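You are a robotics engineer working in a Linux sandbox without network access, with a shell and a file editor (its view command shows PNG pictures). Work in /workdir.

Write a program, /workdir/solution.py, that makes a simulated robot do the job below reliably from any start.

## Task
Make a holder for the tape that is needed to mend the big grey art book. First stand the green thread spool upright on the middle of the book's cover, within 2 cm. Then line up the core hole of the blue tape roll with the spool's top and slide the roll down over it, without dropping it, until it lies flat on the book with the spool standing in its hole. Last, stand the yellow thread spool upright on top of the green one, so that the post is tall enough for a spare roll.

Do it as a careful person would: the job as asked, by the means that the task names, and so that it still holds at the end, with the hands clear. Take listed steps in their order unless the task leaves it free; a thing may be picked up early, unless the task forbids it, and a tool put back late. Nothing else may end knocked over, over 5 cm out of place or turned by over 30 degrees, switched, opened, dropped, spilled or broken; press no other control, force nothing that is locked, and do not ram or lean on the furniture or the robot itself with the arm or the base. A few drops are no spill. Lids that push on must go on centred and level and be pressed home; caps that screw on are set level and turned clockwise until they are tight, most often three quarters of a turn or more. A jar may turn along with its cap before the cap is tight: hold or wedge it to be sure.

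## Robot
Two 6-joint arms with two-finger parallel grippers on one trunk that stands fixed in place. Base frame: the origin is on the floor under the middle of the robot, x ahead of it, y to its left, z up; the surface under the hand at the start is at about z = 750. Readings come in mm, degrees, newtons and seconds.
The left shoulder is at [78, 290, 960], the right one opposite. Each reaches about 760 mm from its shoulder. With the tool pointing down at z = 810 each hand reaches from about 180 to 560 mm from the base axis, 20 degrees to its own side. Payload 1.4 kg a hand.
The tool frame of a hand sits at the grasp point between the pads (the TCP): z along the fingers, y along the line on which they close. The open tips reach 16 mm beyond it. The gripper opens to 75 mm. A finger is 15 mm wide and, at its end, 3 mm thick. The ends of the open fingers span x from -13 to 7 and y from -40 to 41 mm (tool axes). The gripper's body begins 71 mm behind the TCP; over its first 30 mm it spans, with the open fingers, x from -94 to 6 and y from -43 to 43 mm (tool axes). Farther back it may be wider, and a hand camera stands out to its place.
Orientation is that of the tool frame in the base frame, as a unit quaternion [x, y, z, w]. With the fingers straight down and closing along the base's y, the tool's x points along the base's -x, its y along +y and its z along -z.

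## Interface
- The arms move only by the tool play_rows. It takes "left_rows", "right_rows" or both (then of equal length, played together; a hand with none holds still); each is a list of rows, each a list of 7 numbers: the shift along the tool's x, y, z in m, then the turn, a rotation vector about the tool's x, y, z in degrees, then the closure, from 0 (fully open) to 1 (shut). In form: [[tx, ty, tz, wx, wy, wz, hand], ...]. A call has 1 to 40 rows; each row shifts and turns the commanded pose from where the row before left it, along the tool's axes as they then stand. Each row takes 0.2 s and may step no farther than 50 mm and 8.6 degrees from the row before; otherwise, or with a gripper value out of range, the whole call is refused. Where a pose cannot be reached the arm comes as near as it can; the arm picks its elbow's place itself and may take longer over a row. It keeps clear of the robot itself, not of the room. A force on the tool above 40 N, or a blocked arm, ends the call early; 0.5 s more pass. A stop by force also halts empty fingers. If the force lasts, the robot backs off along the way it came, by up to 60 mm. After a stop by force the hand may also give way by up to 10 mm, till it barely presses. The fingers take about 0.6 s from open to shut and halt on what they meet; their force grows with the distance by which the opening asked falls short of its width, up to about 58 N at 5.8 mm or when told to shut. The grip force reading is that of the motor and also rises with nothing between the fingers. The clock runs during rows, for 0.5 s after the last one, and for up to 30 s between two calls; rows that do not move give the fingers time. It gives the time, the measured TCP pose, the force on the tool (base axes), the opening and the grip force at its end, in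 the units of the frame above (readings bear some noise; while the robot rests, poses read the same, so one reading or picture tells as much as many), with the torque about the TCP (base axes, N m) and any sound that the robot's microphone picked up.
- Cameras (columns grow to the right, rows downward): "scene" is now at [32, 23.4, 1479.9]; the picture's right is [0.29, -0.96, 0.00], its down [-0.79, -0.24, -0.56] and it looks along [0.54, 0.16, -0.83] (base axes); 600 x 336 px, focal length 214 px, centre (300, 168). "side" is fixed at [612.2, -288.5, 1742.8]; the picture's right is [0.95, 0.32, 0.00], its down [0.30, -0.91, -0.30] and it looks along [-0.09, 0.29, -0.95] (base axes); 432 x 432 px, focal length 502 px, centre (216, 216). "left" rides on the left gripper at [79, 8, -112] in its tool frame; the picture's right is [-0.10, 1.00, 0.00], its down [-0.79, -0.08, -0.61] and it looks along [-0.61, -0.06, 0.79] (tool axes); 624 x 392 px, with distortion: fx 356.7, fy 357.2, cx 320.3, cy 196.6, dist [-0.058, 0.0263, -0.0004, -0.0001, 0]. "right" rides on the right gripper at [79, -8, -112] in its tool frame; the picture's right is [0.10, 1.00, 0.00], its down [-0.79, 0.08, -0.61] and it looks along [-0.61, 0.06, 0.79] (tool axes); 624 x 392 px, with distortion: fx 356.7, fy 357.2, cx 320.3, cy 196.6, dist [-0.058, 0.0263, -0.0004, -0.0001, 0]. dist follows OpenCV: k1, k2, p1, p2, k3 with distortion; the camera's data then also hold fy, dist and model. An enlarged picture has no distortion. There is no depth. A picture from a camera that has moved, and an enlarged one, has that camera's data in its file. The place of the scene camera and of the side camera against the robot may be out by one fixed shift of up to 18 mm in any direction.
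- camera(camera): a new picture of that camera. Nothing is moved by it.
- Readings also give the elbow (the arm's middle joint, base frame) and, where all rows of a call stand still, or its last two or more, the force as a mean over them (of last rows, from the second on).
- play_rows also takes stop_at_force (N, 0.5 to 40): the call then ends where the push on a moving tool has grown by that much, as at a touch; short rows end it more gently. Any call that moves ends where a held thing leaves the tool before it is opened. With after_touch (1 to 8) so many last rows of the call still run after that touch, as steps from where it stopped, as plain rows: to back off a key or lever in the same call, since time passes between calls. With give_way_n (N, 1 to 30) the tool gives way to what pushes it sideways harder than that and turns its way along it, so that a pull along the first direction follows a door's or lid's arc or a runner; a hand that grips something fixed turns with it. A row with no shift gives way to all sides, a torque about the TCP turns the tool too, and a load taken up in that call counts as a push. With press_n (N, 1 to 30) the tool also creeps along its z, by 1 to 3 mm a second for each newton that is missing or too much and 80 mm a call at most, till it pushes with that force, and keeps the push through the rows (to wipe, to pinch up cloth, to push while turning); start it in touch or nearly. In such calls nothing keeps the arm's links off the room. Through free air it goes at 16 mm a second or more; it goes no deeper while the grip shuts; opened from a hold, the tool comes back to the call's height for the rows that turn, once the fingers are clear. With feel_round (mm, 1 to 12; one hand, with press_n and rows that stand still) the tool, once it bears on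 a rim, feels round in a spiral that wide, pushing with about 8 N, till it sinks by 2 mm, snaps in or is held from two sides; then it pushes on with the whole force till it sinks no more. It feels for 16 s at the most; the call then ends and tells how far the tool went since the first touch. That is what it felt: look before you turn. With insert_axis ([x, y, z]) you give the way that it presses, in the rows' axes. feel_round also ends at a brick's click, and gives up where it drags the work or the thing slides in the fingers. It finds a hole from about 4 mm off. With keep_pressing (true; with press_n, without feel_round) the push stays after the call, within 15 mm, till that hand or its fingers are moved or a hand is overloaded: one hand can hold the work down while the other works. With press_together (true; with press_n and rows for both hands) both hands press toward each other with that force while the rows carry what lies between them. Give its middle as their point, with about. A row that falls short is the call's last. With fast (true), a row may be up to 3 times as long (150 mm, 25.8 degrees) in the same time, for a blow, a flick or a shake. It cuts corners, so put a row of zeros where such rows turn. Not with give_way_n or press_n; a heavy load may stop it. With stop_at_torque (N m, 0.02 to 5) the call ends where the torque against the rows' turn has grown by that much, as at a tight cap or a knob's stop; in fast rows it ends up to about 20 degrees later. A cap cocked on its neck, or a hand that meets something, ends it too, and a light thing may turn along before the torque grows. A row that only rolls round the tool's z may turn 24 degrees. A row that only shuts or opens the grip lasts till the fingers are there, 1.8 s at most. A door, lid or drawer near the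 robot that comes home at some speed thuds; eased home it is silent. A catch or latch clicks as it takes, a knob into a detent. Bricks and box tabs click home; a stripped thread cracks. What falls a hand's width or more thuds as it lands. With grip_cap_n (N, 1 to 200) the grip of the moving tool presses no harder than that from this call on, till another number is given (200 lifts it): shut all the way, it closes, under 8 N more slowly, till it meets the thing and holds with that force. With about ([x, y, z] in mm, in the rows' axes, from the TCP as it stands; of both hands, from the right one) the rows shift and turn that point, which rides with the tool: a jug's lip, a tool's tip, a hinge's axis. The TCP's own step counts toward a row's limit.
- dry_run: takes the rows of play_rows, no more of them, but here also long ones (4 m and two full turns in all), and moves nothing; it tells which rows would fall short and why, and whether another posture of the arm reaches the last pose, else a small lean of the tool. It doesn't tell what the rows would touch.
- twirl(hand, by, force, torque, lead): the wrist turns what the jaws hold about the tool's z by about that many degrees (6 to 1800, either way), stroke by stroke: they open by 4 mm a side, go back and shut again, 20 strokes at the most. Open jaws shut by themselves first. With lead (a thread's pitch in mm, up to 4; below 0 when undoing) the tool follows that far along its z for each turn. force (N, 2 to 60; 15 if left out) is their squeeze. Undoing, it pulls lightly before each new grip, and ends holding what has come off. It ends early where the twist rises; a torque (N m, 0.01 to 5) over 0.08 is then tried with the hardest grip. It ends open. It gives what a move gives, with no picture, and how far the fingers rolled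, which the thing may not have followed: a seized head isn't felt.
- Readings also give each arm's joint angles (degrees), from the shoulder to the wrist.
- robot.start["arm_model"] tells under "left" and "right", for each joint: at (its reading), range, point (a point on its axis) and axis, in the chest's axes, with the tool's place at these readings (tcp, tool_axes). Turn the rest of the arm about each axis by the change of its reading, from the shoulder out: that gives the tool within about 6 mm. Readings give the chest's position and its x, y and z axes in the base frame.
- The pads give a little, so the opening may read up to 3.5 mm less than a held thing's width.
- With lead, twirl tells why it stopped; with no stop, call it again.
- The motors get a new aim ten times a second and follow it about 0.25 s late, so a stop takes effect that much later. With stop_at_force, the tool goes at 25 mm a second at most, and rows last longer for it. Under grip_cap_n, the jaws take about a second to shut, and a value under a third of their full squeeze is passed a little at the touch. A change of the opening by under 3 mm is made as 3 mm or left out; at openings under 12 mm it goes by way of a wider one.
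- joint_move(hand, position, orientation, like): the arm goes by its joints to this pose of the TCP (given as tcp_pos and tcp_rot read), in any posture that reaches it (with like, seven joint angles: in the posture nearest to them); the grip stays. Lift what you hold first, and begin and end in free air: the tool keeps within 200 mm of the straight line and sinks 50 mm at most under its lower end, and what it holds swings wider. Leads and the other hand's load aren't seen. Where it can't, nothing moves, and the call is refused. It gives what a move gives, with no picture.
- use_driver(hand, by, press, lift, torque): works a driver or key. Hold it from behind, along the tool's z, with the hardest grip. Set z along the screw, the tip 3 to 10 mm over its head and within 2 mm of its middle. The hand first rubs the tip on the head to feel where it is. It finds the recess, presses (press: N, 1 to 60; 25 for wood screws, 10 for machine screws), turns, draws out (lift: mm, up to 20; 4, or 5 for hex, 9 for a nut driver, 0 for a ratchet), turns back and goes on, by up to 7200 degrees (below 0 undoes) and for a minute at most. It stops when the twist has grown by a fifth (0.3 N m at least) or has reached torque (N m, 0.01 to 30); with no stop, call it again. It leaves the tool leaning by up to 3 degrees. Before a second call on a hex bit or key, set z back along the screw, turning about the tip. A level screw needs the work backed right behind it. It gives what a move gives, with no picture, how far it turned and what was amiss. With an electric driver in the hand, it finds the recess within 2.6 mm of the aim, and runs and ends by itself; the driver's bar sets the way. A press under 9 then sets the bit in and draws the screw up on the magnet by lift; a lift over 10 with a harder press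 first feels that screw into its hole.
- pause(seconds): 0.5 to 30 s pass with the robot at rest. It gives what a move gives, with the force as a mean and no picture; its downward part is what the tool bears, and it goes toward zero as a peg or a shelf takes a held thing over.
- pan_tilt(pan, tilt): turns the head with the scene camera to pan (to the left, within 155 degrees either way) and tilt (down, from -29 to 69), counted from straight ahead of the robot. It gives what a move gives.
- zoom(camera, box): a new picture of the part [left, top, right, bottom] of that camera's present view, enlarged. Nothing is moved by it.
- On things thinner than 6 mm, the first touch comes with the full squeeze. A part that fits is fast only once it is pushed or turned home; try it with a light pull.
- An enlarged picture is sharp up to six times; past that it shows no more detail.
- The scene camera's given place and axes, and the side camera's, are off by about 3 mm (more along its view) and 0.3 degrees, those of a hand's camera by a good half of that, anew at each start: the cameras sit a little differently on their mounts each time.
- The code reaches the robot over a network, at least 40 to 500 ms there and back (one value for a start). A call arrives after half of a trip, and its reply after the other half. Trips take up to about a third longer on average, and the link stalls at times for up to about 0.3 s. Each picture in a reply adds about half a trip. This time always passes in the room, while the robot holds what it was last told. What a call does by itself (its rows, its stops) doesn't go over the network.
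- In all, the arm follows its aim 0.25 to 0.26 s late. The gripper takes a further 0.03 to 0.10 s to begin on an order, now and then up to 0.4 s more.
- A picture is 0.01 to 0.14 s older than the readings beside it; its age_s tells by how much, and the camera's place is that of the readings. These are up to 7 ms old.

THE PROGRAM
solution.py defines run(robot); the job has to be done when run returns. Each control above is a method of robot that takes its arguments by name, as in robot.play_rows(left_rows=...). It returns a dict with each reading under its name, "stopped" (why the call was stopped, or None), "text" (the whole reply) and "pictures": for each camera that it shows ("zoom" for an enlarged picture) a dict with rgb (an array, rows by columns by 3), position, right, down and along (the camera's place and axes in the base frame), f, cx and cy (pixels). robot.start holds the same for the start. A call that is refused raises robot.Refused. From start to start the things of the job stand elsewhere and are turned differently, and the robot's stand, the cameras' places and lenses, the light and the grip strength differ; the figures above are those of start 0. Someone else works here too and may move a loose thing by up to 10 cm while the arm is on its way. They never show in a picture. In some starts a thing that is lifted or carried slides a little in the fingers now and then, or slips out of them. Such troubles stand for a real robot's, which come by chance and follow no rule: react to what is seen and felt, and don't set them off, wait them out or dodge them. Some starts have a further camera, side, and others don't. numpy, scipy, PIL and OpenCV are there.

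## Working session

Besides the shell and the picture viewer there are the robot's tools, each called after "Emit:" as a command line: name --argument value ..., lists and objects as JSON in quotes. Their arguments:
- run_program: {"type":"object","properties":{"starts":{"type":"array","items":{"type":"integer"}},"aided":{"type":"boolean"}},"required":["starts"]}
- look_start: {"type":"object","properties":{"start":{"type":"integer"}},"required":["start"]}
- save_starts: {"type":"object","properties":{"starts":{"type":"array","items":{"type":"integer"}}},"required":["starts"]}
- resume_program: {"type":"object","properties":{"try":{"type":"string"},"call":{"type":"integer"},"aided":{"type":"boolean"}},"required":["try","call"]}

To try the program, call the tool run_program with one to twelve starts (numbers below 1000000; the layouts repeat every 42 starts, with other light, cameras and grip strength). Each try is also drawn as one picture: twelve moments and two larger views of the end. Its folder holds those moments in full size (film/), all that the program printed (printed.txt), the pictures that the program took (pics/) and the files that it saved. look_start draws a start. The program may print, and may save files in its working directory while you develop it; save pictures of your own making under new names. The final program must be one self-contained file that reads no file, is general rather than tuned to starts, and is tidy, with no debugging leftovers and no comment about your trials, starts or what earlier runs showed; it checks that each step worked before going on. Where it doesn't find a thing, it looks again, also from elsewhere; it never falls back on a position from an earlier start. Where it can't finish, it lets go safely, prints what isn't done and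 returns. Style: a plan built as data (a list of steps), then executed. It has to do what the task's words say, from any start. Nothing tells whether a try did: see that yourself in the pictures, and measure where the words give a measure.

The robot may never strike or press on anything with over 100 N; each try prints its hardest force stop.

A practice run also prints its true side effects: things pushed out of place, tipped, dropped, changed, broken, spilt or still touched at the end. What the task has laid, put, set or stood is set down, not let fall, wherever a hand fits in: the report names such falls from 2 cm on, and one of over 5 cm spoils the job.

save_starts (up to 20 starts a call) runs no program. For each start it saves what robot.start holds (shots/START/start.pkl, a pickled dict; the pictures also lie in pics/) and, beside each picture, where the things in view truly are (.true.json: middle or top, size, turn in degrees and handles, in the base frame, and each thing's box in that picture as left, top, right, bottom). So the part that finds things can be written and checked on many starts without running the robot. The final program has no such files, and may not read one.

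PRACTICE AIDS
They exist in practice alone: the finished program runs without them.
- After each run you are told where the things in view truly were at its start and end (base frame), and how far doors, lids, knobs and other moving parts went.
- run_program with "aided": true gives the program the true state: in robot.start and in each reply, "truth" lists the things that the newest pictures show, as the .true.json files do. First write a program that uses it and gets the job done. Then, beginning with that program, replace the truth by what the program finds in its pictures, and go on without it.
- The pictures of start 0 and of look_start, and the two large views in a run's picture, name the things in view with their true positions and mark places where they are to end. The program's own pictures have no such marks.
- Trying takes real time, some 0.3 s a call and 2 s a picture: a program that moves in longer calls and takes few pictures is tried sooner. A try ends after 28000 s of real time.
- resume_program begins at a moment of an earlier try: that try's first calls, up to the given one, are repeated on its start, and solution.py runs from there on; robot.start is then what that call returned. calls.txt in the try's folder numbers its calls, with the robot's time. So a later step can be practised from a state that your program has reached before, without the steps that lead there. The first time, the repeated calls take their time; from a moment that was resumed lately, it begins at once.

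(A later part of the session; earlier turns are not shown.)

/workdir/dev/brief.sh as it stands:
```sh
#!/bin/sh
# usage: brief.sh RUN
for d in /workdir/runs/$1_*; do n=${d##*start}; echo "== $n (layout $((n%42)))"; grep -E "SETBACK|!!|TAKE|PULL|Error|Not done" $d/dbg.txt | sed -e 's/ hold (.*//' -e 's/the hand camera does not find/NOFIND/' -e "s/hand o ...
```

View /workdir/runs/029_start316/film.png

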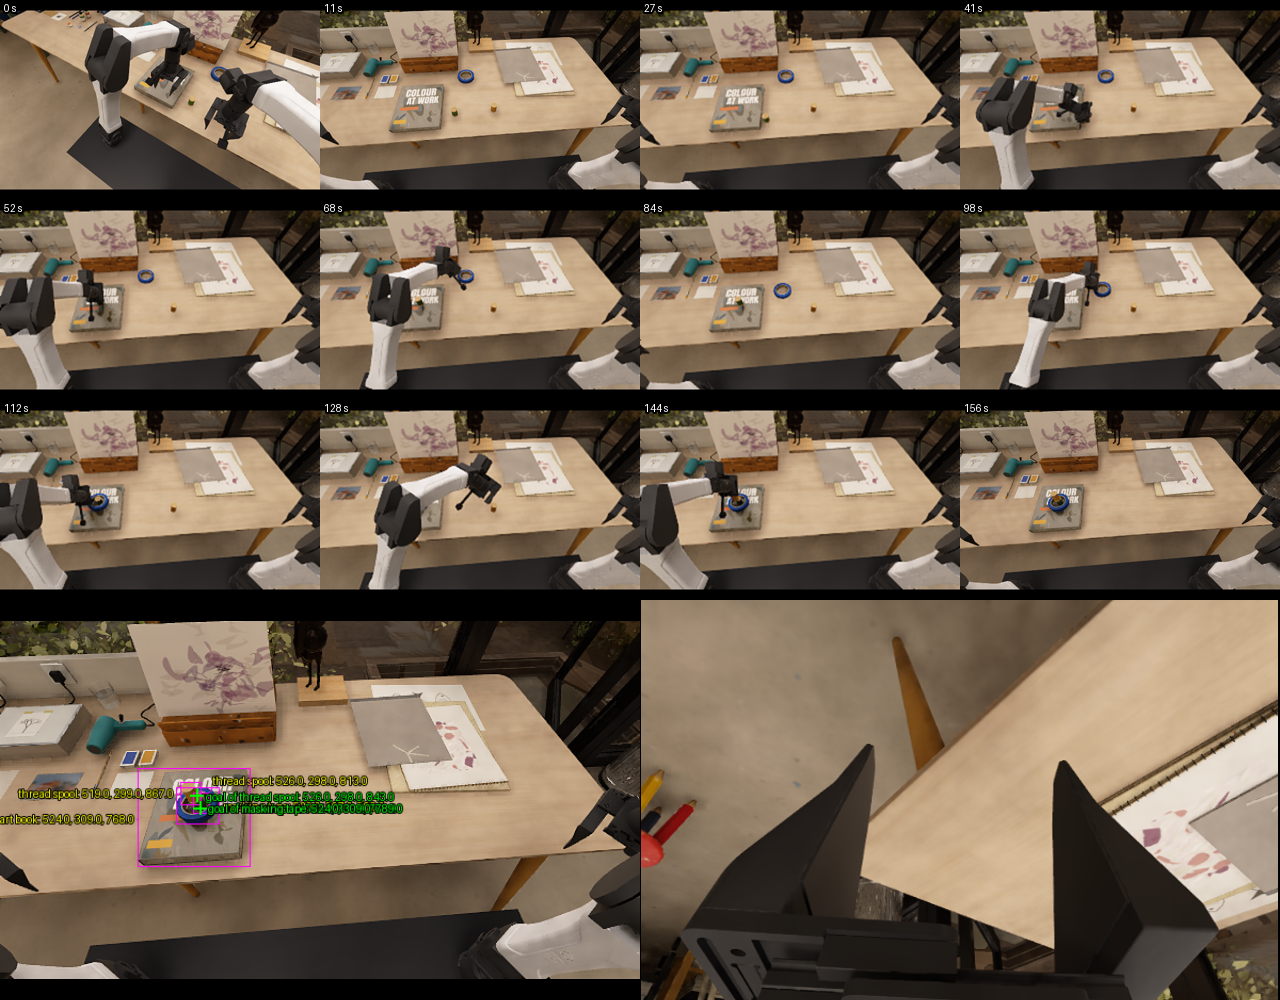

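```bash
cd /workdir; for d in runs/029_*; do echo "$d $(grep SURVEY $d/dbg.txt | tail -1)"; done; echo; sed -n 1,200p runs/029_start316/dbg.txt | cut -c1-190
```

```text
runs/029_start297 #217 SURVEY book (669.0 197.2 789.8 91.8) green (2.4 2.2 27.0) yellow (1.2 2.4 80.8) tape (0.4 -6.2 12.2)
runs/029_start298 #132 SURVEY book (584.9 191.3 785.9 4.7) green (3.6 -4.8 27.1) yellow (0.1 -6.2 81.1) tape (3.8 -13.9 12.4)
runs/029_start303 #136 SURVEY book (654.6 -19.9 785.5 4.0) green (7.7 -3.7 27.0) yellow (8.2 -4.4 80.9) tape (1.5 2.2 12.7)
runs/029_start307 #197 SURVEY book (689.6 61.7 787.4 174.3) green (-3.8 -8.6 27.0) yellow (-6.1 -7.7 81.0) tape (-4.9 -16.6 12.6)
runs/029_start311 #165 SURVEY book (717.3 135.1 778.9 2.9) green (0.8 -8.7 27.0) yellow (3.1 -10.1 81.0) tape (-5.3 -14.1 12.5)
runs/029_start315 #186 SURVEY book (631.8 176.8 781.1 0.7) green (0.8 0.0 27.0) yellow (-3.8 1.2 80.9) tape (1.7 -9.6 12.5)
runs/029_start316 #131 SURVEY book (529.5 310.4 787.0 89.9) green (2.1 -10.7 26.9) yellow (-4.6 -9.9 80.8) tape (5.3 -2.3 11.9)
runs/029_start317 #228 SURVEY book (691.1 93.1 794.3 97.6) green (4.0 -1.1 27.0) yellow (2.4 -1.0 80.8) tape (2.6 8.2 12.1)
runs/029_start319 #223 SURVEY book (642.7 140.2 781.4 -2.7) green (2.4 -7.1 27.0) yellow (-1.3 -7.9 80.8) tape (-0.1 -14.8 12.4)
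runs/029_start320 #144 SURVEY book (718.5 178.8 787.1 0.6) green (2.7 -7.4 27.0) yellow (1.9 -6.3 80.9) tape (1.3 1.7 12.2)
runs/029_start329 #120 SURVEY book (662.9 -34.1 782.4 2.7) green (-0.2 -1.2 27.0) yellow (-0.0 0.2 80.9) tape (1.2 -9.2 12.7)
runs/029_start333 #136 SURVEY book (659.4 23.5 784.0 92.5) green (-1.0 -8.8 27.1) yellow (-2.5 -9.5 81.0) tape (-4.7 -1.6 12.7)

   #1 l n16 at (200.4 522.2 1000.3) lag (2.1 0.8 0.3) d374 F (2.4 -0.5 1.5) w75.0/0 
   #2 r n25 at (201.1 -518.2 997.5) lag (-0.9 1.9 -2.5) d374 F (2.6 0.9 0.3) w75.0/0 
#9 SURVEY book (529.5 310.4 787.0 89.9) green (-60.3 -205.4 -9.1) yellow (-49.1 -431.3 -9.1) tape (230.0 -275.5 -24.0)
#9 TAKE green left cost 0.0 pitch 42 yaw 5 d313 hold (4.3 0.0 -1.1)
   #10 l n2 at (200.0 522.1 1000.2) lag (1.8 1.1 0.2) d374 F (3.0 -1.0 1.1) w75.0/0 
   #11 l n17 at (407.8 128.6 930.7) lag (-3.6 1.4 0.7) d338 F (-3.1 0.0 -0.3) w75.0/0 
   #12 l n4 at (411.6 125.0 876.0) lag (1.4 -0.1 6.2) d307 F (-3.1 0.9 2.2) w75.0/0 
  book sides (0.4 0.9 0.6 0.6)
  #13 refresh False
  #14 see green s0.93 moved (3.6 -13.3 9.4) rel (64.0 -5.6 -88.7) lean (0.9 5.9 0.0)
   #15 l n4 at (449.3 99.2 840.2) lag (1.5 1.4 5.7) d281 F (-3.4 1.3 3.3) w75.0/0 
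  #16 see green s0.48 moved (-56.4 17.9 4.4) rel (-37.6 18.8 -48.5) lean (0.9 5.9 0.0)
#16 SETBACK the green spool has been moved
   #17 l n3 at (446.1 100.6 868.2) lag (-2.0 1.1 -6.3) d294 F (-1.2 -0.2 -2.0) w75.0/0 
   #18 l n20 at (198.9 519.1 999.2) lag (-1.3 0.4 -0.8) d357 F (-5.2 -1.2 -4.8) w75.0/0 
#23 SURVEY book (529.4 310.3 787.2 89.9) green (-98.0 -160.4 -9.1) yellow (-49.1 -431.2 -9.1) tape (229.9 -275.4 -24.0)
#23 TAKE green left cost 1.9 pitch 36 yaw -67 d329 hold (4.4 0.0 -0.7)
   #24 l n2 at (199.0 518.8 999.3) lag (-1.5 0.2 -0.7) d357 F (-2.7 0.4 -1.7) w75.0/0 
   #25 l n22 at (429.2 192.2 931.2) lag (0.9 1.9 1.2) d382 F (-7.0 -1.4 -2.7) w75.0/0 
   #26 l n3 at (429.8 191.6 891.4) lag (1.7 1.5 5.6) d360 F (-1.2 -0.7 2.0) w75.0/0 
  book sides (0.8 1.0 0.8 0.6)
  #27 refresh False
  #28 see green s0.70 moved (-6.0 5.8 -9.6) rel (8.4 -47.6 -113.5) lean (0.9 5.9 0.0)
   #29 l n5 at (425.9 161.5 832.3) lag (2.4 3.4 4.7) d331 F (-3.9 -0.3 1.8) w75.0/0 
  #30 see green s0.65 moved (-0.1 -2.2 2.6) rel (5.0 -19.4 -51.7) lean (0.9 5.9 0.0)
   #31 l n4 at (424.4 134.2 783.0) lag (4.2 0.7 5.1) d321 F (-0.2 1.7 1.6) w75.0/0 
  #32 see green s0.50 moved (0.8 -3.5 2.7) rel (-2.9 2.9 0.3) lean (0.9 5.9 0.0)
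   #33 l n2 at (423.9 135.2 781.5) lag (3.4 1.4 3.6) d321 F (-0.5 -0.0 1.0) w31.8/53 
   #34 l n5 at (416.9 137.6 820.3) lag (-4.0 0.7 -7.6) d331 F (0.9 0.1 -3.5) w31.8/53 
  #35 held green s0.93 rel (-2.3 5.0 2.6) tilt (3.1 -0.2) 
#35 PUT green (529.4 310.3 814.2) bias (-8.4 -11.8 5.2) GOAL
   #36 l n16 at (525.8 295.9 858.9) lag (-0.7 -3.2 1.0) d332 F (-5.8 -0.1 0.2) w31.8/52 
   #37 l n1 at (525.9 296.7 859.0) lag (-0.6 -2.4 2.1) d332 F (-2.5 -0.2 1.5) w31.8/53 
  book sides (0.8 0.8 1.0 0.6)
  #38 refresh False
  #39 held green s0.85 rel (-6.3 0.5 3.5) tilt (-2.9 -0.2) 
   #40 l n3 at (525.7 298.4 834.4) lag (-2.1 -2.0 3.0) d337 F (-2.7 -0.8 1.3) w31.8/53 
   #41 l n2 at (528.6 298.4 824.3) lag (-0.6 -1.6 4.8) d336 F (-6.9 -0.2 3.4) w31.8/53 
  touch, expected at 815.5
   #42 l n1 at (530.3 298.5 824.4) lag (1.1 -1.5 7.9) d335 F (-4.1 -0.5 3.7) w31.8/53 
   #43 l n1 at (532.6 298.4 824.4) lag (3.4 -1.6 10.9) d335 F (-4.3 0.1 3.3) w31.8/53 
#43 LETGO
   #44 l n2 at (532.1 298.5 821.1) lag (2.9 -1.5 7.6) d335 F (-1.6 -0.2 1.3) w65.7/0 
   #45 l n6 at (527.2 299.9 890.0) lag (-2.0 -0.1 -8.5) d361 F (0.1 -1.0 -3.3) w65.7/0 
   #46 l n14 at (199.6 520.8 1000.7) lag (0.5 0.8 0.7) d357 F (-2.0 0.2 -1.7) w65.7/0 
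#51 SURVEY book (529.5 310.3 787.0 89.9) green (2.0 -10.7 26.8) yellow (-49.2 -431.3 -9.1) tape (230.0 -275.5 -24.0)
#51 PULL tape left cost 13.3 pitch 58 yaw 43 d493 hold (1.6 -6.5 28.6)
   #52 l n2 at (199.3 520.4 1000.1) lag (-0.0 0.8 0.1) d357 F (-3.6 -0.5 -3.0) w0.0/40 
   #53 l n24 at (645.1 48.2 935.1) lag (1.9 1.6 5.1) d436 F (-5.0 0.2 1.3) w0.0/41 
   #54 l n5 at (644.1 46.4 858.4) lag (1.7 -0.5 10.0) d422 F (-5.4 0.6 2.3) w0.0/41 
  book sides (0.2 0.7 0.9 0.1)
  #55 refresh False
  #56 see tape s0.98 moved (-1.2 1.9 19.8) rel (106.3 23.1 -70.4) lean (1.4 6.7 -0.6)
   #57 l n4 at (694.9 42.1 840.2) lag (-0.5 0.6 4.9) d457 F (-9.8 0.8 1.9) w0.0/41 
  #58 see tape s1.00 moved (-1.5 -1.6 3.2) rel (56.6 3.8 -49.0) lean (1.8 6.8 -0.6)
   #59 l n4 at (725.4 32.9 809.1) lag (1.6 0.0 11.0) d487 F (-12.3 0.0 3.5) w0.0/40 
  #60 see tape s0.68 moved (1.9 2.1 0.3) rel (26.7 2.9 -17.6) lean (1.8 6.8 -0.6)
   #61 l n14 at (595.5 55.3 806.4) lag (7.7 1.3 8.3) d353 F (4.7 -0.0 -0.4) w0.0/41 
   #62 l n5 at (586.6 57.7 860.8) lag (-1.4 -0.2 -7.3) d354 F (3.0 0.2 -2.1) w0.0/41 
   #63 l n26 at (201.0 517.1 1000.0) lag (-1.9 -2.4 0.0) d354 F (-4.0 -0.2 -2.9) w0.0/41 
#68 SURVEY book (529.4 310.3 787.1 89.9) green (2.0 -10.7 26.8) yellow (-49.2 -431.2 -9.1) tape (103.5 -251.5 -24.0)
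#68 TAKE tape left cost 1.3 pitch 41 yaw 8 d447 hold (8.3 -48.0 3.4)
   #69 l n2 at (201.1 517.4 1000.4) lag (-1.6 -2.3 0.4) d354 F (-3.1 -0.2 -2.2) w54.0/0 
   #70 l n18 at (572.5 107.5 937.4) lag (-0.1 -0.0 7.4) d449 F (-10.3 0.2 -1.7) w54.0/0 
   #71 l n2 at (573.1 106.9 899.6) lag (0.6 -0.4 9.3) d435 F (-1.6 0.6 2.4) w54.0/0 
  book sides (0.1 0.9 0.8 0.6)
  #72 refresh False
  #73 see tape s1.00 moved (4.4 0.8 -13.9) rel (72.8 -34.5 -121.9) lean (1.3 6.4 -0.3)
   #74 l n6 at (615.8 98.8 832.9) lag (-1.9 -2.1 3.8) d432 F (-9.4 -0.1 0.3) w54.0/0 
  #75 see tape s0.98 moved (-0.5 -0.1 3.6) rel (29.0 -42.5 -51.6) lean (1.6 6.5 -0.3)
   #76 l n4 at (641.0 95.3 790.0) lag (-1.7 -2.3 4.6) d452 F (-8.3 0.3 1.1) w54.0/0 
  #77 see tape s0.88 moved (0.9 -0.9 0.3) rel (4.6 -48.8 -8.4) lean (1.8 6.4 -0.3)
   #78 l n2 at (642.4 94.9 792.2) lag (-0.3 -2.2 6.8) d452 F (-5.1 -0.6 0.7) w18.9/53 
   #79 l n5 at (634.1 97.0 814.0) lag (-8.8 -3.0 -21.4) d457 F (-5.4 0.3 -2.2) w18.9/53 
  #80 held tape s0.89 rel (11.5 -44.0 -10.6) tilt (2.9 0.1) 
#80 PUT tape (531.4 299.6 799.6) bias (-4.3 -10.9 18.5) GOAL
   #81 l n10 at (418.0 221.6 908.1) lag (-1.6 -4.5 -4.0) d258 F (5.7 -1.9 -1.4) w18.9/54 
  book sides (0.6 0.9 0.7 0.5)
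  #82 find green s0.00 {'standing_only': True} None
  #82 refresh False
  #83 held tape s0.89 rel (20.1 -40.9 -11.3) tilt (1.3 -0.1) 
  #83 see green s0.93 moved (3.5 11.8 -1.3) rel (95.8 100.6 -77.0) lean (2.6 5.0 -0.9)
   #84 l n11 at (507.6 352.2 901.0) lag (-4.4 -1.7 -2.6) d324 F (-5.2 -0.3 -1.5) w18.9/53 
  #85 held tape s0.90 rel (7.8 -44.8 -10.4) tilt (0.4 -0.3) 
  #85 below s0.52 moved (-0.4 4.0 -0.0) MISS (-11.1 6.7 20.0)
   #86 l n2 at (513.2 354.7 886.7) lag (-8.3 -1.0 -6.3) d329 F (-4.4 -0.9 -0.2) w18.9/53 
   #87 l n2 at (520.8 355.2 875.6) lag (-4.6 -0.8 -0.4) d326 F (0.9 -0.3 0.6) w18.9/53 
   #88 l n3 at (518.9 354.7 852.6) lag (-2.9 -0.8 0.6) d315 F (0.5 -0.7 1.4) w18.9/53 
   #89 l n2 at (518.2 355.2 835.0) lag (-1.8 -0.3 0.6) d309 F (0.1 -1.0 0.7) w18.9/54 
  touch, expected at 827.0
   #90 l n1 at (517.6 354.9 831.4) lag (-2.5 -0.5 0.0) d308 F (-3.0 -1.0 2.5) w18.9/53 
   #91 l n1 at (517.8 355.0 829.1) lag (-2.2 -0.4 0.7) d307 F (0.4 -0.3 1.4) w18.9/53 
   #92 l n1 at (517.2 355.0 826.0) lag (-2.8 -0.3 0.6) d307 F (0.6 -0.8 1.0) w18.9/53 
   #93 l n1 at (518.6 355.2 824.7) lag (-1.4 -0.3 2.3) d306 F (0.8 -0.6 1.3) w18.9/53 
#93 LETGO
   #94 l n2 at (519.1 354.4 825.2) lag (-1.0 -1.2 2.8) d306 F (0.4 -0.2 1.0) w30.9/0 
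   #95 l n6 at (517.3 353.8 898.7) lag (-2.9 -1.5 -8.7) d333 F (0.1 -1.0 -3.1) w30.9/0 
   #96 l n14 at (200.7 518.5 998.2) lag (-0.9 -1.4 -1.8) d360 F (0.1 -0.2 0.8) w30.9/0 
#101 SURVEY book (529.5 310.4 787.0 89.9) green (2.0 -10.8 27.0) yellow (-49.2 -431.3 -9.1) tape (5.2 -2.3 12.0)
#101 TAKE yellow left cost 0.0 pitch 41 yaw -5 d438 hold (4.3 0.0 -1.1)
   #102 l n2 at (199.9 517.8 998.3) lag (-1.9 -1.1 -1.7) d360 F (-3.0 0.4 -1.8) w75.0/0 
   #103 l n21 at (442.4 -75.5 932.5) lag (1.8 -0.8 2.5) d440 F (-8.8 0.8 -1.4) w75.0/0 
   #104 l n3 at (443.7 -75.3 894.9) lag (2.6 0.2 7.9) d424 F (4.7 -0.2 1.7) w75.0/0 
  book sides (0.2 0.4 0.7 0.1)
  #106 find green s0.00 {'standing_only': True} None
  #106 find tape s0.00 {'standing_only': True} None
  #106 refresh False
  #107 see yellow s0.93 moved (10.0 -23.5 -1.2) rel (69.5 -29.5 -101.0) lean (1.1 4.7 -1.0)
   #108 l n5 at (455.9 -127.1 842.1) lag (-3.1 -0.8 2.7) d431 F (-5.4 -0.3 2.1) w75.0/0 
  #109 see yellow s1.00 moved (-4.7 -3.6 4.8) rel (19.8 -3.4 -43.5) lean (1.4 4.9 -1.0)
   #110 l n4 at (471.7 -146.7 802.4) lag (-1.8 1.1 4.4) d449 F (-7.3 1.2 1.1) w75.0/0 
  #111 see yellow s1.00 moved (-0.5 -1.8 0.7) rel (-5.7 -3.5 -3.1) lean (1.7 6.8 -1.0)
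   #112 l n2 at (473.4 -148.3 803.4) lag (0.5 1.2 5.4) d449 F (-5.1 1.1 0.6) w30.0/53 
   #113 l n5 at (470.4 -145.8 834.3) lag (-3.3 0.7 -13.7) d455 F (1.7 1.6 -3.2) w30.0/52 
  #114 held yellow s0.95 rel (-8.2 1.2 -3.3) tilt (1.7 1.0) 
#114 PUT yellow (531.5 299.6 868.0) bias (-15.0 -23.5 21.4) GOAL
   #115 l n18 at (419.8 336.8 913.4) lag (1.4 -1.6 -1.6) d249 F (4.5 -0.6 -0.7) w30.0/53 
  book sides (0.6 0.9 1.0 1.0)
  #116 refresh False
  #117 held yellow s0.88 rel (-8.3 2.0 -3.7) tilt (0.4 0.3) 
  #117 see tape s0.85 moved (10.1 20.1 -7.9) rel (104.2 -42.0 -100.9) lean (1.5 6.4 -5.0)
   #118 l n8 at (520.8 298.5 900.9) lag (-1.5 0.9 1.7) d329 F (-5.4 0.4 -0.4) w30.0/53 
  #119 held yellow s0.93 rel (-6.9 0.9 -3.6) tilt (-1.2 -0.3) 
  #119 below s0.79 moved (0.1 0.2 2.9) MISS (-10.1 2.1 12.9)
   #120 l n2 at (529.7 296.2 895.2) lag (-1.3 0.7 1.8) d335 F (-5.7 1.2 -0.5) w30.0/54 
  #121 held yellow s0.90 rel (-7.1 1.2 -3.6) tilt (-0.7 -0.3) 
  #121 below s0.83 moved (1.4 0.1 -1.0) MISS (-3.1 0.1 8.2)
   #122 l n1 at (528.8 295.5 889.0) lag (-3.7 0.1 -0.4) d335 F (-4.5 0.1 0.3) w30.0/53 
  #123 held yellow s0.90 rel (-6.8 1.3 -3.2) tilt (-0.1 -0.4) 
  #123 below s0.91 moved (-0.2 0.0 0.5) MISS (-3.7 -0.5 1.9)
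#123 LETGO
   #124 l n2 at (528.9 295.0 889.2) lag (-3.6 -0.4 -0.2) d335 F (-3.4 0.1 -0.2) w66.0/0 
   #125 l n6 at (531.5 295.0 965.8) lag (-1.0 -0.4 -8.6) d376 F (-4.4 1.6 -3.9) w66.0/0 
   #126 l n14 at (199.0 518.2 998.2) lag (-2.1 -0.1 -1.8) d355 F (-3.3 -1.4 -3.9) w66.0/0 
#131 SURVEY book (529.5 310.4 787.0 89.9) green (2.1 -10.7 26.9) yellow (-4.6 -9.9 80.8) tape (5.3 -2.3 11.9)
The tape holder stands.
```

Emit:
run_program --starts '[10007,23456,58213,104729,187654,250001,333333,412877,567890,654322,777781,901234]'

```text
start 10007: the program ran to its end; ended at 202 s after 151 calls; force stops 0; side effects: none; picture: runs/030_start10007/film.png
truly, at the start (base frame, mm): thread spool middle [498.0, -131.0, 777.0], turned -18.0 degrees; art book middle [638.0, 108.0, 768.0], turned -176.0 degrees; masking tape middle [698.0, -256.0, 762.0], turned 116.0 degrees; thread spool middle [474.0, -214.0, 777.0], turned -68.0 degrees
truly, at the end (base frame, mm): thread spool middle [638.0, 111.0, 813.0], turned 23.0 degrees; art book middle [638.0, 108.0, 768.0], turned -176.0 degrees; masking tape middle [640.0, 121.0, 798.0], turned -169.0 degrees; thread spool middle [637.0, 111.0, 867.0], turned -40.0 degrees
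truly, parts that move: table easel drawer slides from 0 (shut) to 150 (open) mm: 0 at the start, 0 to 0 on the way, 0 at the end; paint dryer power switch turns from 0 (shut) to 50 (open) degrees: -0 at the start, -0 to -0 on the way, -0 at the end
The tape holder stands.

start 23456: the program ran to its end; ended at 258 s after 162 calls; force stops 0; side effects: none; picture: runs/030_start23456/film.png
truly, at the start (base frame, mm): thread spool middle [482.0, -53.0, 777.0], turned -93.0 degrees; art book middle [648.0, 117.0, 768.0], turned 89.0 degrees; masking tape middle [730.0, -268.0, 762.0], turned -21.0 degrees; thread spool middle [441.0, -211.0, 777.0], turned -34.0 degrees
truly, at the end (base frame, mm): thread spool middle [649.0, 109.0, 813.0], turned -81.0 degrees; art book middle [648.0, 117.0, 768.0], turned 89.0 degrees; masking tape middle [644.0, 101.0, 798.0], turned 12.0 degrees; thread spool middle [643.0, 112.0, 867.0], turned -1.0 degrees
truly, parts that move: table easel drawer slides from 0 (shut) to 150 (open) mm: 0 at the start, 0 to 0 on the way, 0 at the end
The tape holder stands.

start 58213: the program ran to its end; ended at 225 s after 194 calls; force stops 0; side effects: none; picture: runs/030_start58213/film.png
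truly, at the start (base frame, mm): thread spool middle [535.0, -141.0, 777.0], turned 179.0 degrees; art book middle [641.0, 113.0, 768.0], turned 11.0 degrees; masking tape middle [739.0, -177.0, 762.0], turned -123.0 degrees; thread spool middle [502.0, -252.0, 777.0], turned 148.0 degrees
truly, at the end (base frame, mm): thread spool middle [643.0, 113.0, 813.0], turned -161.0 degrees; art book middle [641.0, 113.0, 768.0], turned 11.0 degrees; masking tape middle [645.0, 124.0, 798.0], turned -56.0 degrees; thread spool middle [641.0, 114.0, 867.0], turned -161.0 degrees
truly, parts that move: table easel drawer slides from 0 (shut) to 150 (open) mm: 0 at the start, 0 to 0 on the way, 0 at the end; paint dryer power switch turns from 0 (shut) to 50 (open) degrees: -0 at the start, -0 to -0 on the way, -0 at the end
The tape holder stands.

start 104729: the program ran to its end; ended at 276 s after 228 calls; force stops 0; side effects: none; picture: runs/030_start104729/film.png
truly, at the start (base frame, mm): thread spool middle [483.0, -97.0, 777.0], turned 88.0 degrees; art book middle [683.0, 96.0, 768.0], turned 98.0 degrees; masking tape middle [763.0, -229.0, 762.0], turned 21.0 degrees; thread spool middle [553.0, -263.0, 777.0], turned 59.0 degrees
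truly, at the end (base frame, mm): thread spool middle [684.0, 96.0, 813.0], turned 104.0 degrees; art book middle [683.0, 96.0, 768.0], turned 98.0 degrees; masking tape middle [683.0, 105.0, 798.0], turned 70.0 degrees; thread spool middle [683.0, 95.0, 867.0], turned 119.0 degrees
truly, parts that move: table easel drawer slides from 0 (shut) to 150 (open) mm: 0 at the start, 0 to 0 on the way, 0 at the end; paint dryer power switch turns from 0 (shut) to 50 (open) degrees: -0 at the start, -0 to -0 on the way, -0 at the end
The tape holder stands.

start 187654: the program ran to its end; ended at 137 s after 119 calls; force stops 0; side effects: none; picture: runs/030_start187654/film.png
truly, at the start (base frame, mm): thread spool middle [460.0, 128.0, 777.0], turned -177.0 degrees; art book middle [642.0, 296.0, 768.0], turned 89.0 degrees; masking tape middle [649.0, -7.0, 762.0], turned 18.0 degrees; thread spool middle [482.0, -97.0, 777.0], turned 17.0 degrees
truly, at the end (base frame, mm): thread spool middle [643.0, 293.0, 813.0], turned -154.0 degrees; art book middle [642.0, 296.0, 768.0], turned 89.0 degrees; masking tape middle [643.0, 302.0, 798.0], turned 31.0 degrees; thread spool middle [639.0, 294.0, 867.0], turned 58.0 degrees
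truly, parts that move: table easel drawer slides from 0 (shut) to 150 (open) mm: 0 at the start, 0 to 0 on the way, 0 at the end; paint dryer power switch turns from 0 (shut) to 50 (open) degrees: -0 at the start, -0 to -0 on the way, -0 at the end
The tape holder stands.

start 250001: the program ran to its end; ended at 284 s after 166 calls; force stops 0; side effects: none; picture: runs/030_start250001/film.png
truly, at the start (base frame, mm): thread spool middle [663.0, -67.0, 777.0], turned -107.0 degrees; art book middle [712.0, 128.0, 768.0], turned -177.0 degrees; masking tape middle [707.0, -219.0, 762.0], turned -146.0 degrees; thread spool middle [556.0, -141.0, 777.0], turned 161.0 degrees
truly, at the end (base frame, mm): thread spool middle [714.0, 122.0, 813.0], turned -53.0 degrees; art book middle [712.0, 128.0, 768.0], turned -177.0 degrees; masking tape middle [713.0, 113.0, 798.0], turned -133.0 degrees; thread spool middle [714.0, 120.0, 867.0], turned -170.0 degrees
truly, parts that move: table easel drawer slides from 0 (shut) to 150 (open) mm: 0 at the start, 0 to 0 on the way, 0 at the end; paint dryer power switch turns from 0 (shut) to 50 (open) degrees: -0 at the start, -0 to -0 on the way, -0 at the end
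The tape holder stands.

start 333333: the program ran to its end; ended at 230 s after 180 calls; force stops 0; side effects: none; picture: runs/030_start333333/film.png
truly, at the start (base frame, mm): thread spool middle [702.0, -23.0, 777.0], turned 158.0 degrees; art book middle [630.0, 181.0, 768.0], turned 0.0 degrees; masking tape middle [745.0, -192.0, 762.0], turned -150.0 degrees; thread spool middle [494.0, -114.0, 777.0], turned -92.0 degrees
truly, at the end (base frame, mm): thread spool middle [630.0, 179.0, 813.0], turned -149.0 degrees; art book middle [630.0, 181.0, 768.0], turned 0.0 degrees; masking tape middle [632.0, 170.0, 798.0], turned -101.0 degrees; thread spool middle [627.0, 178.0, 867.0], turned -63.0 degrees
truly, parts that move: table easel drawer slides from 0 (shut) to 150 (open) mm: 0 at the start, 0 to 0 on the way, 0 at the end
The tape holder stands.

start 412877: the program ran to its end; ended at 245 s after 211 calls; force stops 0; side effects: none; picture: runs/030_start412877/film.png
truly, at the start (base frame, mm): thread spool middle [663.0, -67.0, 777.0], turned -107.0 degrees; art book middle [712.0, 128.0, 768.0], turned -177.0 degrees; masking tape middle [707.0, -219.0, 762.0], turned -146.0 degrees; thread spool middle [556.0, -141.0, 777.0], turned 161.0 degrees
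truly, at the end (base frame, mm): thread spool middle [716.0, 119.0, 813.0], turned -42.0 degrees; art book middle [712.0, 128.0, 768.0], turned -177.0 degrees; masking tape middle [716.0, 112.0, 798.0], turned -127.0 degrees; thread spool middle [715.0, 120.0, 867.0], turned -162.0 degrees
truly, parts that move: table easel drawer slides from 0 (shut) to 150 (open) mm: 0 at the start, 0 to 0 on the way, 0 at the end; paint dryer power switch turns from 0 (shut) to 50 (open) degrees: -0 at the start, -0 to -0 on the way, -0 at the end
The tape holder stands.

start 567890: the program ran to its end; ended at 152 s after 108 calls; force stops 0; side effects: none; picture: runs/030_start567890/film.png
truly, at the start (base frame, mm): thread spool middle [466.0, -150.0, 777.0], turned 65.0 degrees; art book middle [582.0, 64.0, 768.0], turned 8.0 degrees; masking tape middle [691.0, -243.0, 762.0], turned -98.0 degrees; thread spool middle [500.0, -302.0, 777.0], turned -133.0 degrees
truly, at the end (base frame, mm): thread spool middle [578.0, 70.0, 813.0], turned 49.0 degrees; art book middle [582.0, 64.0, 768.0], turned 8.0 degrees; masking tape middle [589.0, 68.0, 798.0], turned -71.0 degrees; thread spool middle [575.0, 68.0, 867.0], turned -104.0 degrees
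truly, parts that move: table easel drawer slides from 0 (shut) to 150 (open) mm: 0 at the start, 0 to 0 on the way, 0 at the end
The tape holder stands.

start 654322: the program ran to its end; ended at 163 s after 143 calls; force stops 0; side effects: none; picture: runs/030_start654322/film.png
truly, at the start (base frame, mm): thread spool middle [525.0, -31.0, 777.0], turned -56.0 degrees; art book middle [592.0, 178.0, 768.0], turned 5.0 degrees; masking tape middle [724.0, -145.0, 762.0], turned 71.0 degrees; thread spool middle [462.0, -120.0, 777.0], turned -73.0 degrees
truly, at the end (base frame, mm): thread spool middle [597.0, 177.0, 813.0], turned -15.0 degrees; art book middle [592.0, 178.0, 768.0], turned 5.0 degrees; masking tape middle [601.0, 186.0, 798.0], turned 118.0 degrees; thread spool middle [594.0, 177.0, 867.0], turned -30.0 degrees
truly, parts that move: table easel drawer slides from 0 (shut) to 150 (open) mm: 0 at the start, 0 to 0 on the way, 0 at the end; paint dryer power switch turns from 0 (shut) to 50 (open) degrees: -0 at the start, -0 to -0 on the way, -0 at the end
The tape holder stands.

start 777781: the program ran to its end; ended at 239 s after 209 calls; force stops 0; side effects: none; picture: runs/030_start777781/film.png
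truly, at the start (base frame, mm): thread spool middle [700.0, -134.0, 777.0], turned 140.0 degrees; art book middle [646.0, 131.0, 768.0], turned 177.0 degrees; masking tape middle [759.0, -251.0, 762.0], turned -155.0 degrees; thread spool middle [595.0, -207.0, 777.0], turned -11.0 degrees
truly, at the end (base frame, mm): thread spool middle [650.0, 126.0, 813.0], turned -176.0 degrees; art book middle [646.0, 131.0, 768.0], turned 177.0 degrees; masking tape middle [650.0, 135.0, 798.0], turned -90.0 degrees; thread spool middle [648.0, 128.0, 867.0], turned 44.0 degrees
truly, parts that move: table easel drawer slides from 0 (shut) to 150 (open) mm: 0 at the start, 0 to 0 on the way, 0 at the end; paint dryer power switch turns from 0 (shut) to 50 (open) degrees: -0 at the start, -0 to -0 on the way, -0 at the end
The tape holder stands.

start 901234: the program ran to its end; ended at 128 s after 103 calls; force stops 0; side effects: none; picture: runs/030_start901234/film.png
truly, at the start (base frame, mm): thread spool middle [460.0, 128.0, 777.0], turned -177.0 degrees; art book middle [642.0, 296.0, 768.0], turned 89.0 degrees; masking tape middle [649.0, -7.0, 762.0], turned 18.0 degrees; thread spool middle [482.0, -97.0, 777.0], turned 17.0 degrees
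truly, at the end (base frame, mm): thread spool middle [647.0, 296.0, 813.0], turned 167.0 degrees; art book middle [642.0, 296.0, 768.0], turned 89.0 degrees; masking tape middle [646.0, 305.0, 798.0], turned 43.0 degrees; thread spool middle [642.0, 295.0, 867.0], turned 58.0 degrees
truly, parts that move: table easel drawer slides from 0 (shut) to 150 (open) mm: 0 at the start, 0 to 0 on the way, 0 at the end; paint dryer power switch turns from 0 (shut) to 50 (open) degrees: -0 at the start, -0 to -0 on the way, -0 at the end
The tape holder stands.
```

```bash
cd /workdir; sh dev/brief.sh 030; grep -h -E "held (green|tape|yellow)" runs/030_*/dbg.txt | awk '{print $4}' | sort | uniq -c | sort -k2 | head -60
```

```text
== 10007 (layout 11)
#9 TAKE green left cost 0.7 pitch 49 yaw 4 d452
#14 SETBACK NOFIND the green spool where it was
#21 TAKE green left cost 3.8 pitch 49 yaw -22 d457
#52 TAKE tape right cost 7.5 pitch 48 yaw 12 d470
#81 TAKE tape left cost 1.8 pitch 45 yaw 5 d315
#116 TAKE yellow left cost 3.7 pitch 53 yaw 1 d488
== 104729 (layout 23)
#9 TAKE green left cost 3.9 pitch 53 yaw 3 d404
#37 TAKE green left cost 2.5 pitch 54 yaw -1 d459
#69 PULL tape right cost 19.0 pitch 54 yaw -35 d490
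#76 SETBACK NOFIND the tape roll where it was
#83 PULL tape right cost 16.1 pitch 50 yaw 20 d489
#103 TAKE tape right cost 8.8 pitch 48 yaw -5 d449
#134 TAKE tape left cost 3.8 pitch 48 yaw 19 d387
#167 TAKE yellow right cost 7.4 pitch 41 yaw -4 d352
#197 TAKE yellow left cost 3.3 pitch 53 yaw -3 d313
== 187654 (layout 40)
#9 TAKE green left cost 0.7 pitch 46 yaw 43 d330
#16 SETBACK NOFIND the green spool where it was
#23 TAKE green left cost 0.1 pitch 46 yaw 4 d282
#51 TAKE tape left cost 5.5 pitch 48 yaw 24 d494
#86 TAKE yellow left cost 0.3 pitch 46 yaw 3 d428
== 23456 (layout 20)
#9 TAKE green left cost 3.0 pitch 49 yaw -41 d424
#16 SETBACK NOFIND the green spool where it was
#23 TAKE green left cost 0.5 pitch 49 yaw -1 d301
#53 PULL tape right cost 13.3 pitch 50 yaw -3 d479
#72 TAKE tape right cost 7.1 pitch 45 yaw 13 d446
#101 TAKE tape left cost 2.2 pitch 45 yaw -3 d424
#134 TAKE yellow left cost 1.2 pitch 54 yaw 2 d449
== 250001 (layout 17)
#9 TAKE green right cost 23.0 pitch 54 yaw -11 d477
#40 TAKE green left cost 11.1 pitch 57 yaw -3 d307
#70 TAKE tape right cost 13.8 pitch 48 yaw 19 d485
#97 TAKE tape left cost 7.1 pitch 51 yaw 1 d342
#129 TAKE yellow left cost 9.8 pitch 57 yaw -9 d474
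== 333333 (layout 21)
#9 TAKE green right cost 25.8 pitch 60 yaw -3 d508
#39 TAKE green left cost 0.1 pitch 46 yaw -2 d357
#69 PULL tape right cost 13.5 pitch 50 yaw 1 d487
#86 TAKE tape right cost 6.5 pitch 45 yaw 6 d441
#114 TAKE tape left cost 1.3 pitch 41 yaw 4 d365
#147 TAKE yellow left cost 0.2 pitch 46 yaw 3 d447
== 412877 (layout 17)
#9 TAKE green right cost 22.1 pitch 54 yaw -11 d472
#40 TAKE green left cost 9.9 pitch 56 yaw -13 d318
#71 TAKE tape right cost 14.3 pitch 48 yaw 19 d486
#99 TAKE tape left cost 7.3 pitch 51 yaw 0 d330
#133 TAKE yellow left cost 11.3 pitch 59 yaw -9 d459
#150 SETBACK NOFIND the green spool under the yellow spool
#156 SETBACK NOFIND the green spool under the yellow spool
#162 SETBACK NOFIND the green spool under the yellow spool
#180 TAKE yellow left cost 7.3 pitch 56 yaw -11 d277
== 567890 (layout 8)
#9 TAKE green right cost 1.2 pitch 49 yaw 31 d277
#40 TAKE tape right cost 3.0 pitch 48 yaw -20 d451
#75 TAKE yellow right cost 2.4 pitch 53 yaw 2 d267
== 58213 (layout 1)
#9 TAKE green left cost 2.4 pitch 53 yaw 3 d473
#38 PULL tape right cost 14.2 pitch 50 yaw -10 d490
#57 TAKE tape right cost 6.9 pitch 48 yaw 5 d449
#86 TAKE tape left cost 2.3 pitch 48 yaw -4 d342
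#93 SETBACK the tape roll has been moved
#100 TAKE tape left cost 2.4 pitch 48 yaw 4 d268
#133 TAKE yellow right cost 5.2 pitch 41 yaw 5 d306
#163 TAKE yellow left cost 1.2 pitch 53 yaw 0 d289
== 654322 (layout 4)
#9 TAKE green left cost 0.8 pitch 36 yaw -24 d459
#45 TAKE tape right cost 15.3 pitch 51 yaw -19 d494
#75 TAKE tape left cost 4.3 pitch 45 yaw 13 d469
#109 TAKE yellow left cost 0.1 pitch 45 yaw -3 d438
== 777781 (layout 25)
#9 TAKE green right cost 7.0 pitch 53 yaw -3 d472
#38 TAKE green left cost 0.5 pitch 50 yaw -2 d314
#68 PULL tape right cost 15.2 pitch 54 yaw 8 d483
#85 TAKE tape right cost 7.2 pitch 48 yaw -8 d452
#113 TAKE tape left cost 2.1 pitch 45 yaw 1 d445
#146 TAKE yellow right cost 5.4 pitch 41 yaw 2 d402
#179 TAKE yellow left cost 1.2 pitch 53 yaw -2 d304
== 901234 (layout 40)
#9 TAKE green left cost 0.6 pitch 42 yaw 42 d331
#40 TAKE tape left cost 5.8 pitch 51 yaw 13 d488
#72 TAKE yellow left cost 0.4 pitch 45 yaw 3 d426
      1 s0.45
      1 s0.46
      4 s0.50
      1 s0.51
      3 s0.53
      4 s0.54
      1 s0.55
      1 s0.56
      1 s0.57
      8 s0.58
      3 s0.60
      3 s0.61
      4 s0.62
      5 s0.63
      2 s0.65
      2 s0.66
      4 s0.67
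      9 s0.68
      5 s0.70
      1 s0.71
      5 s0.72
      4 s0.73
      2 s0.74
      6 s0.75
      1 s0.76
      6 s0.77
      6 s0.78
      2 s0.79
      8 s0.80
      6 s0.82
      4 s0.83
      5 s0.85
      1 s0.86
      5 s0.87
      3 s0.88
      5 s0.90
      5 s0.92
      6 s0.93
      8 s0.95
      2 s0.97
      8 s0.98
      3 s1.00
```

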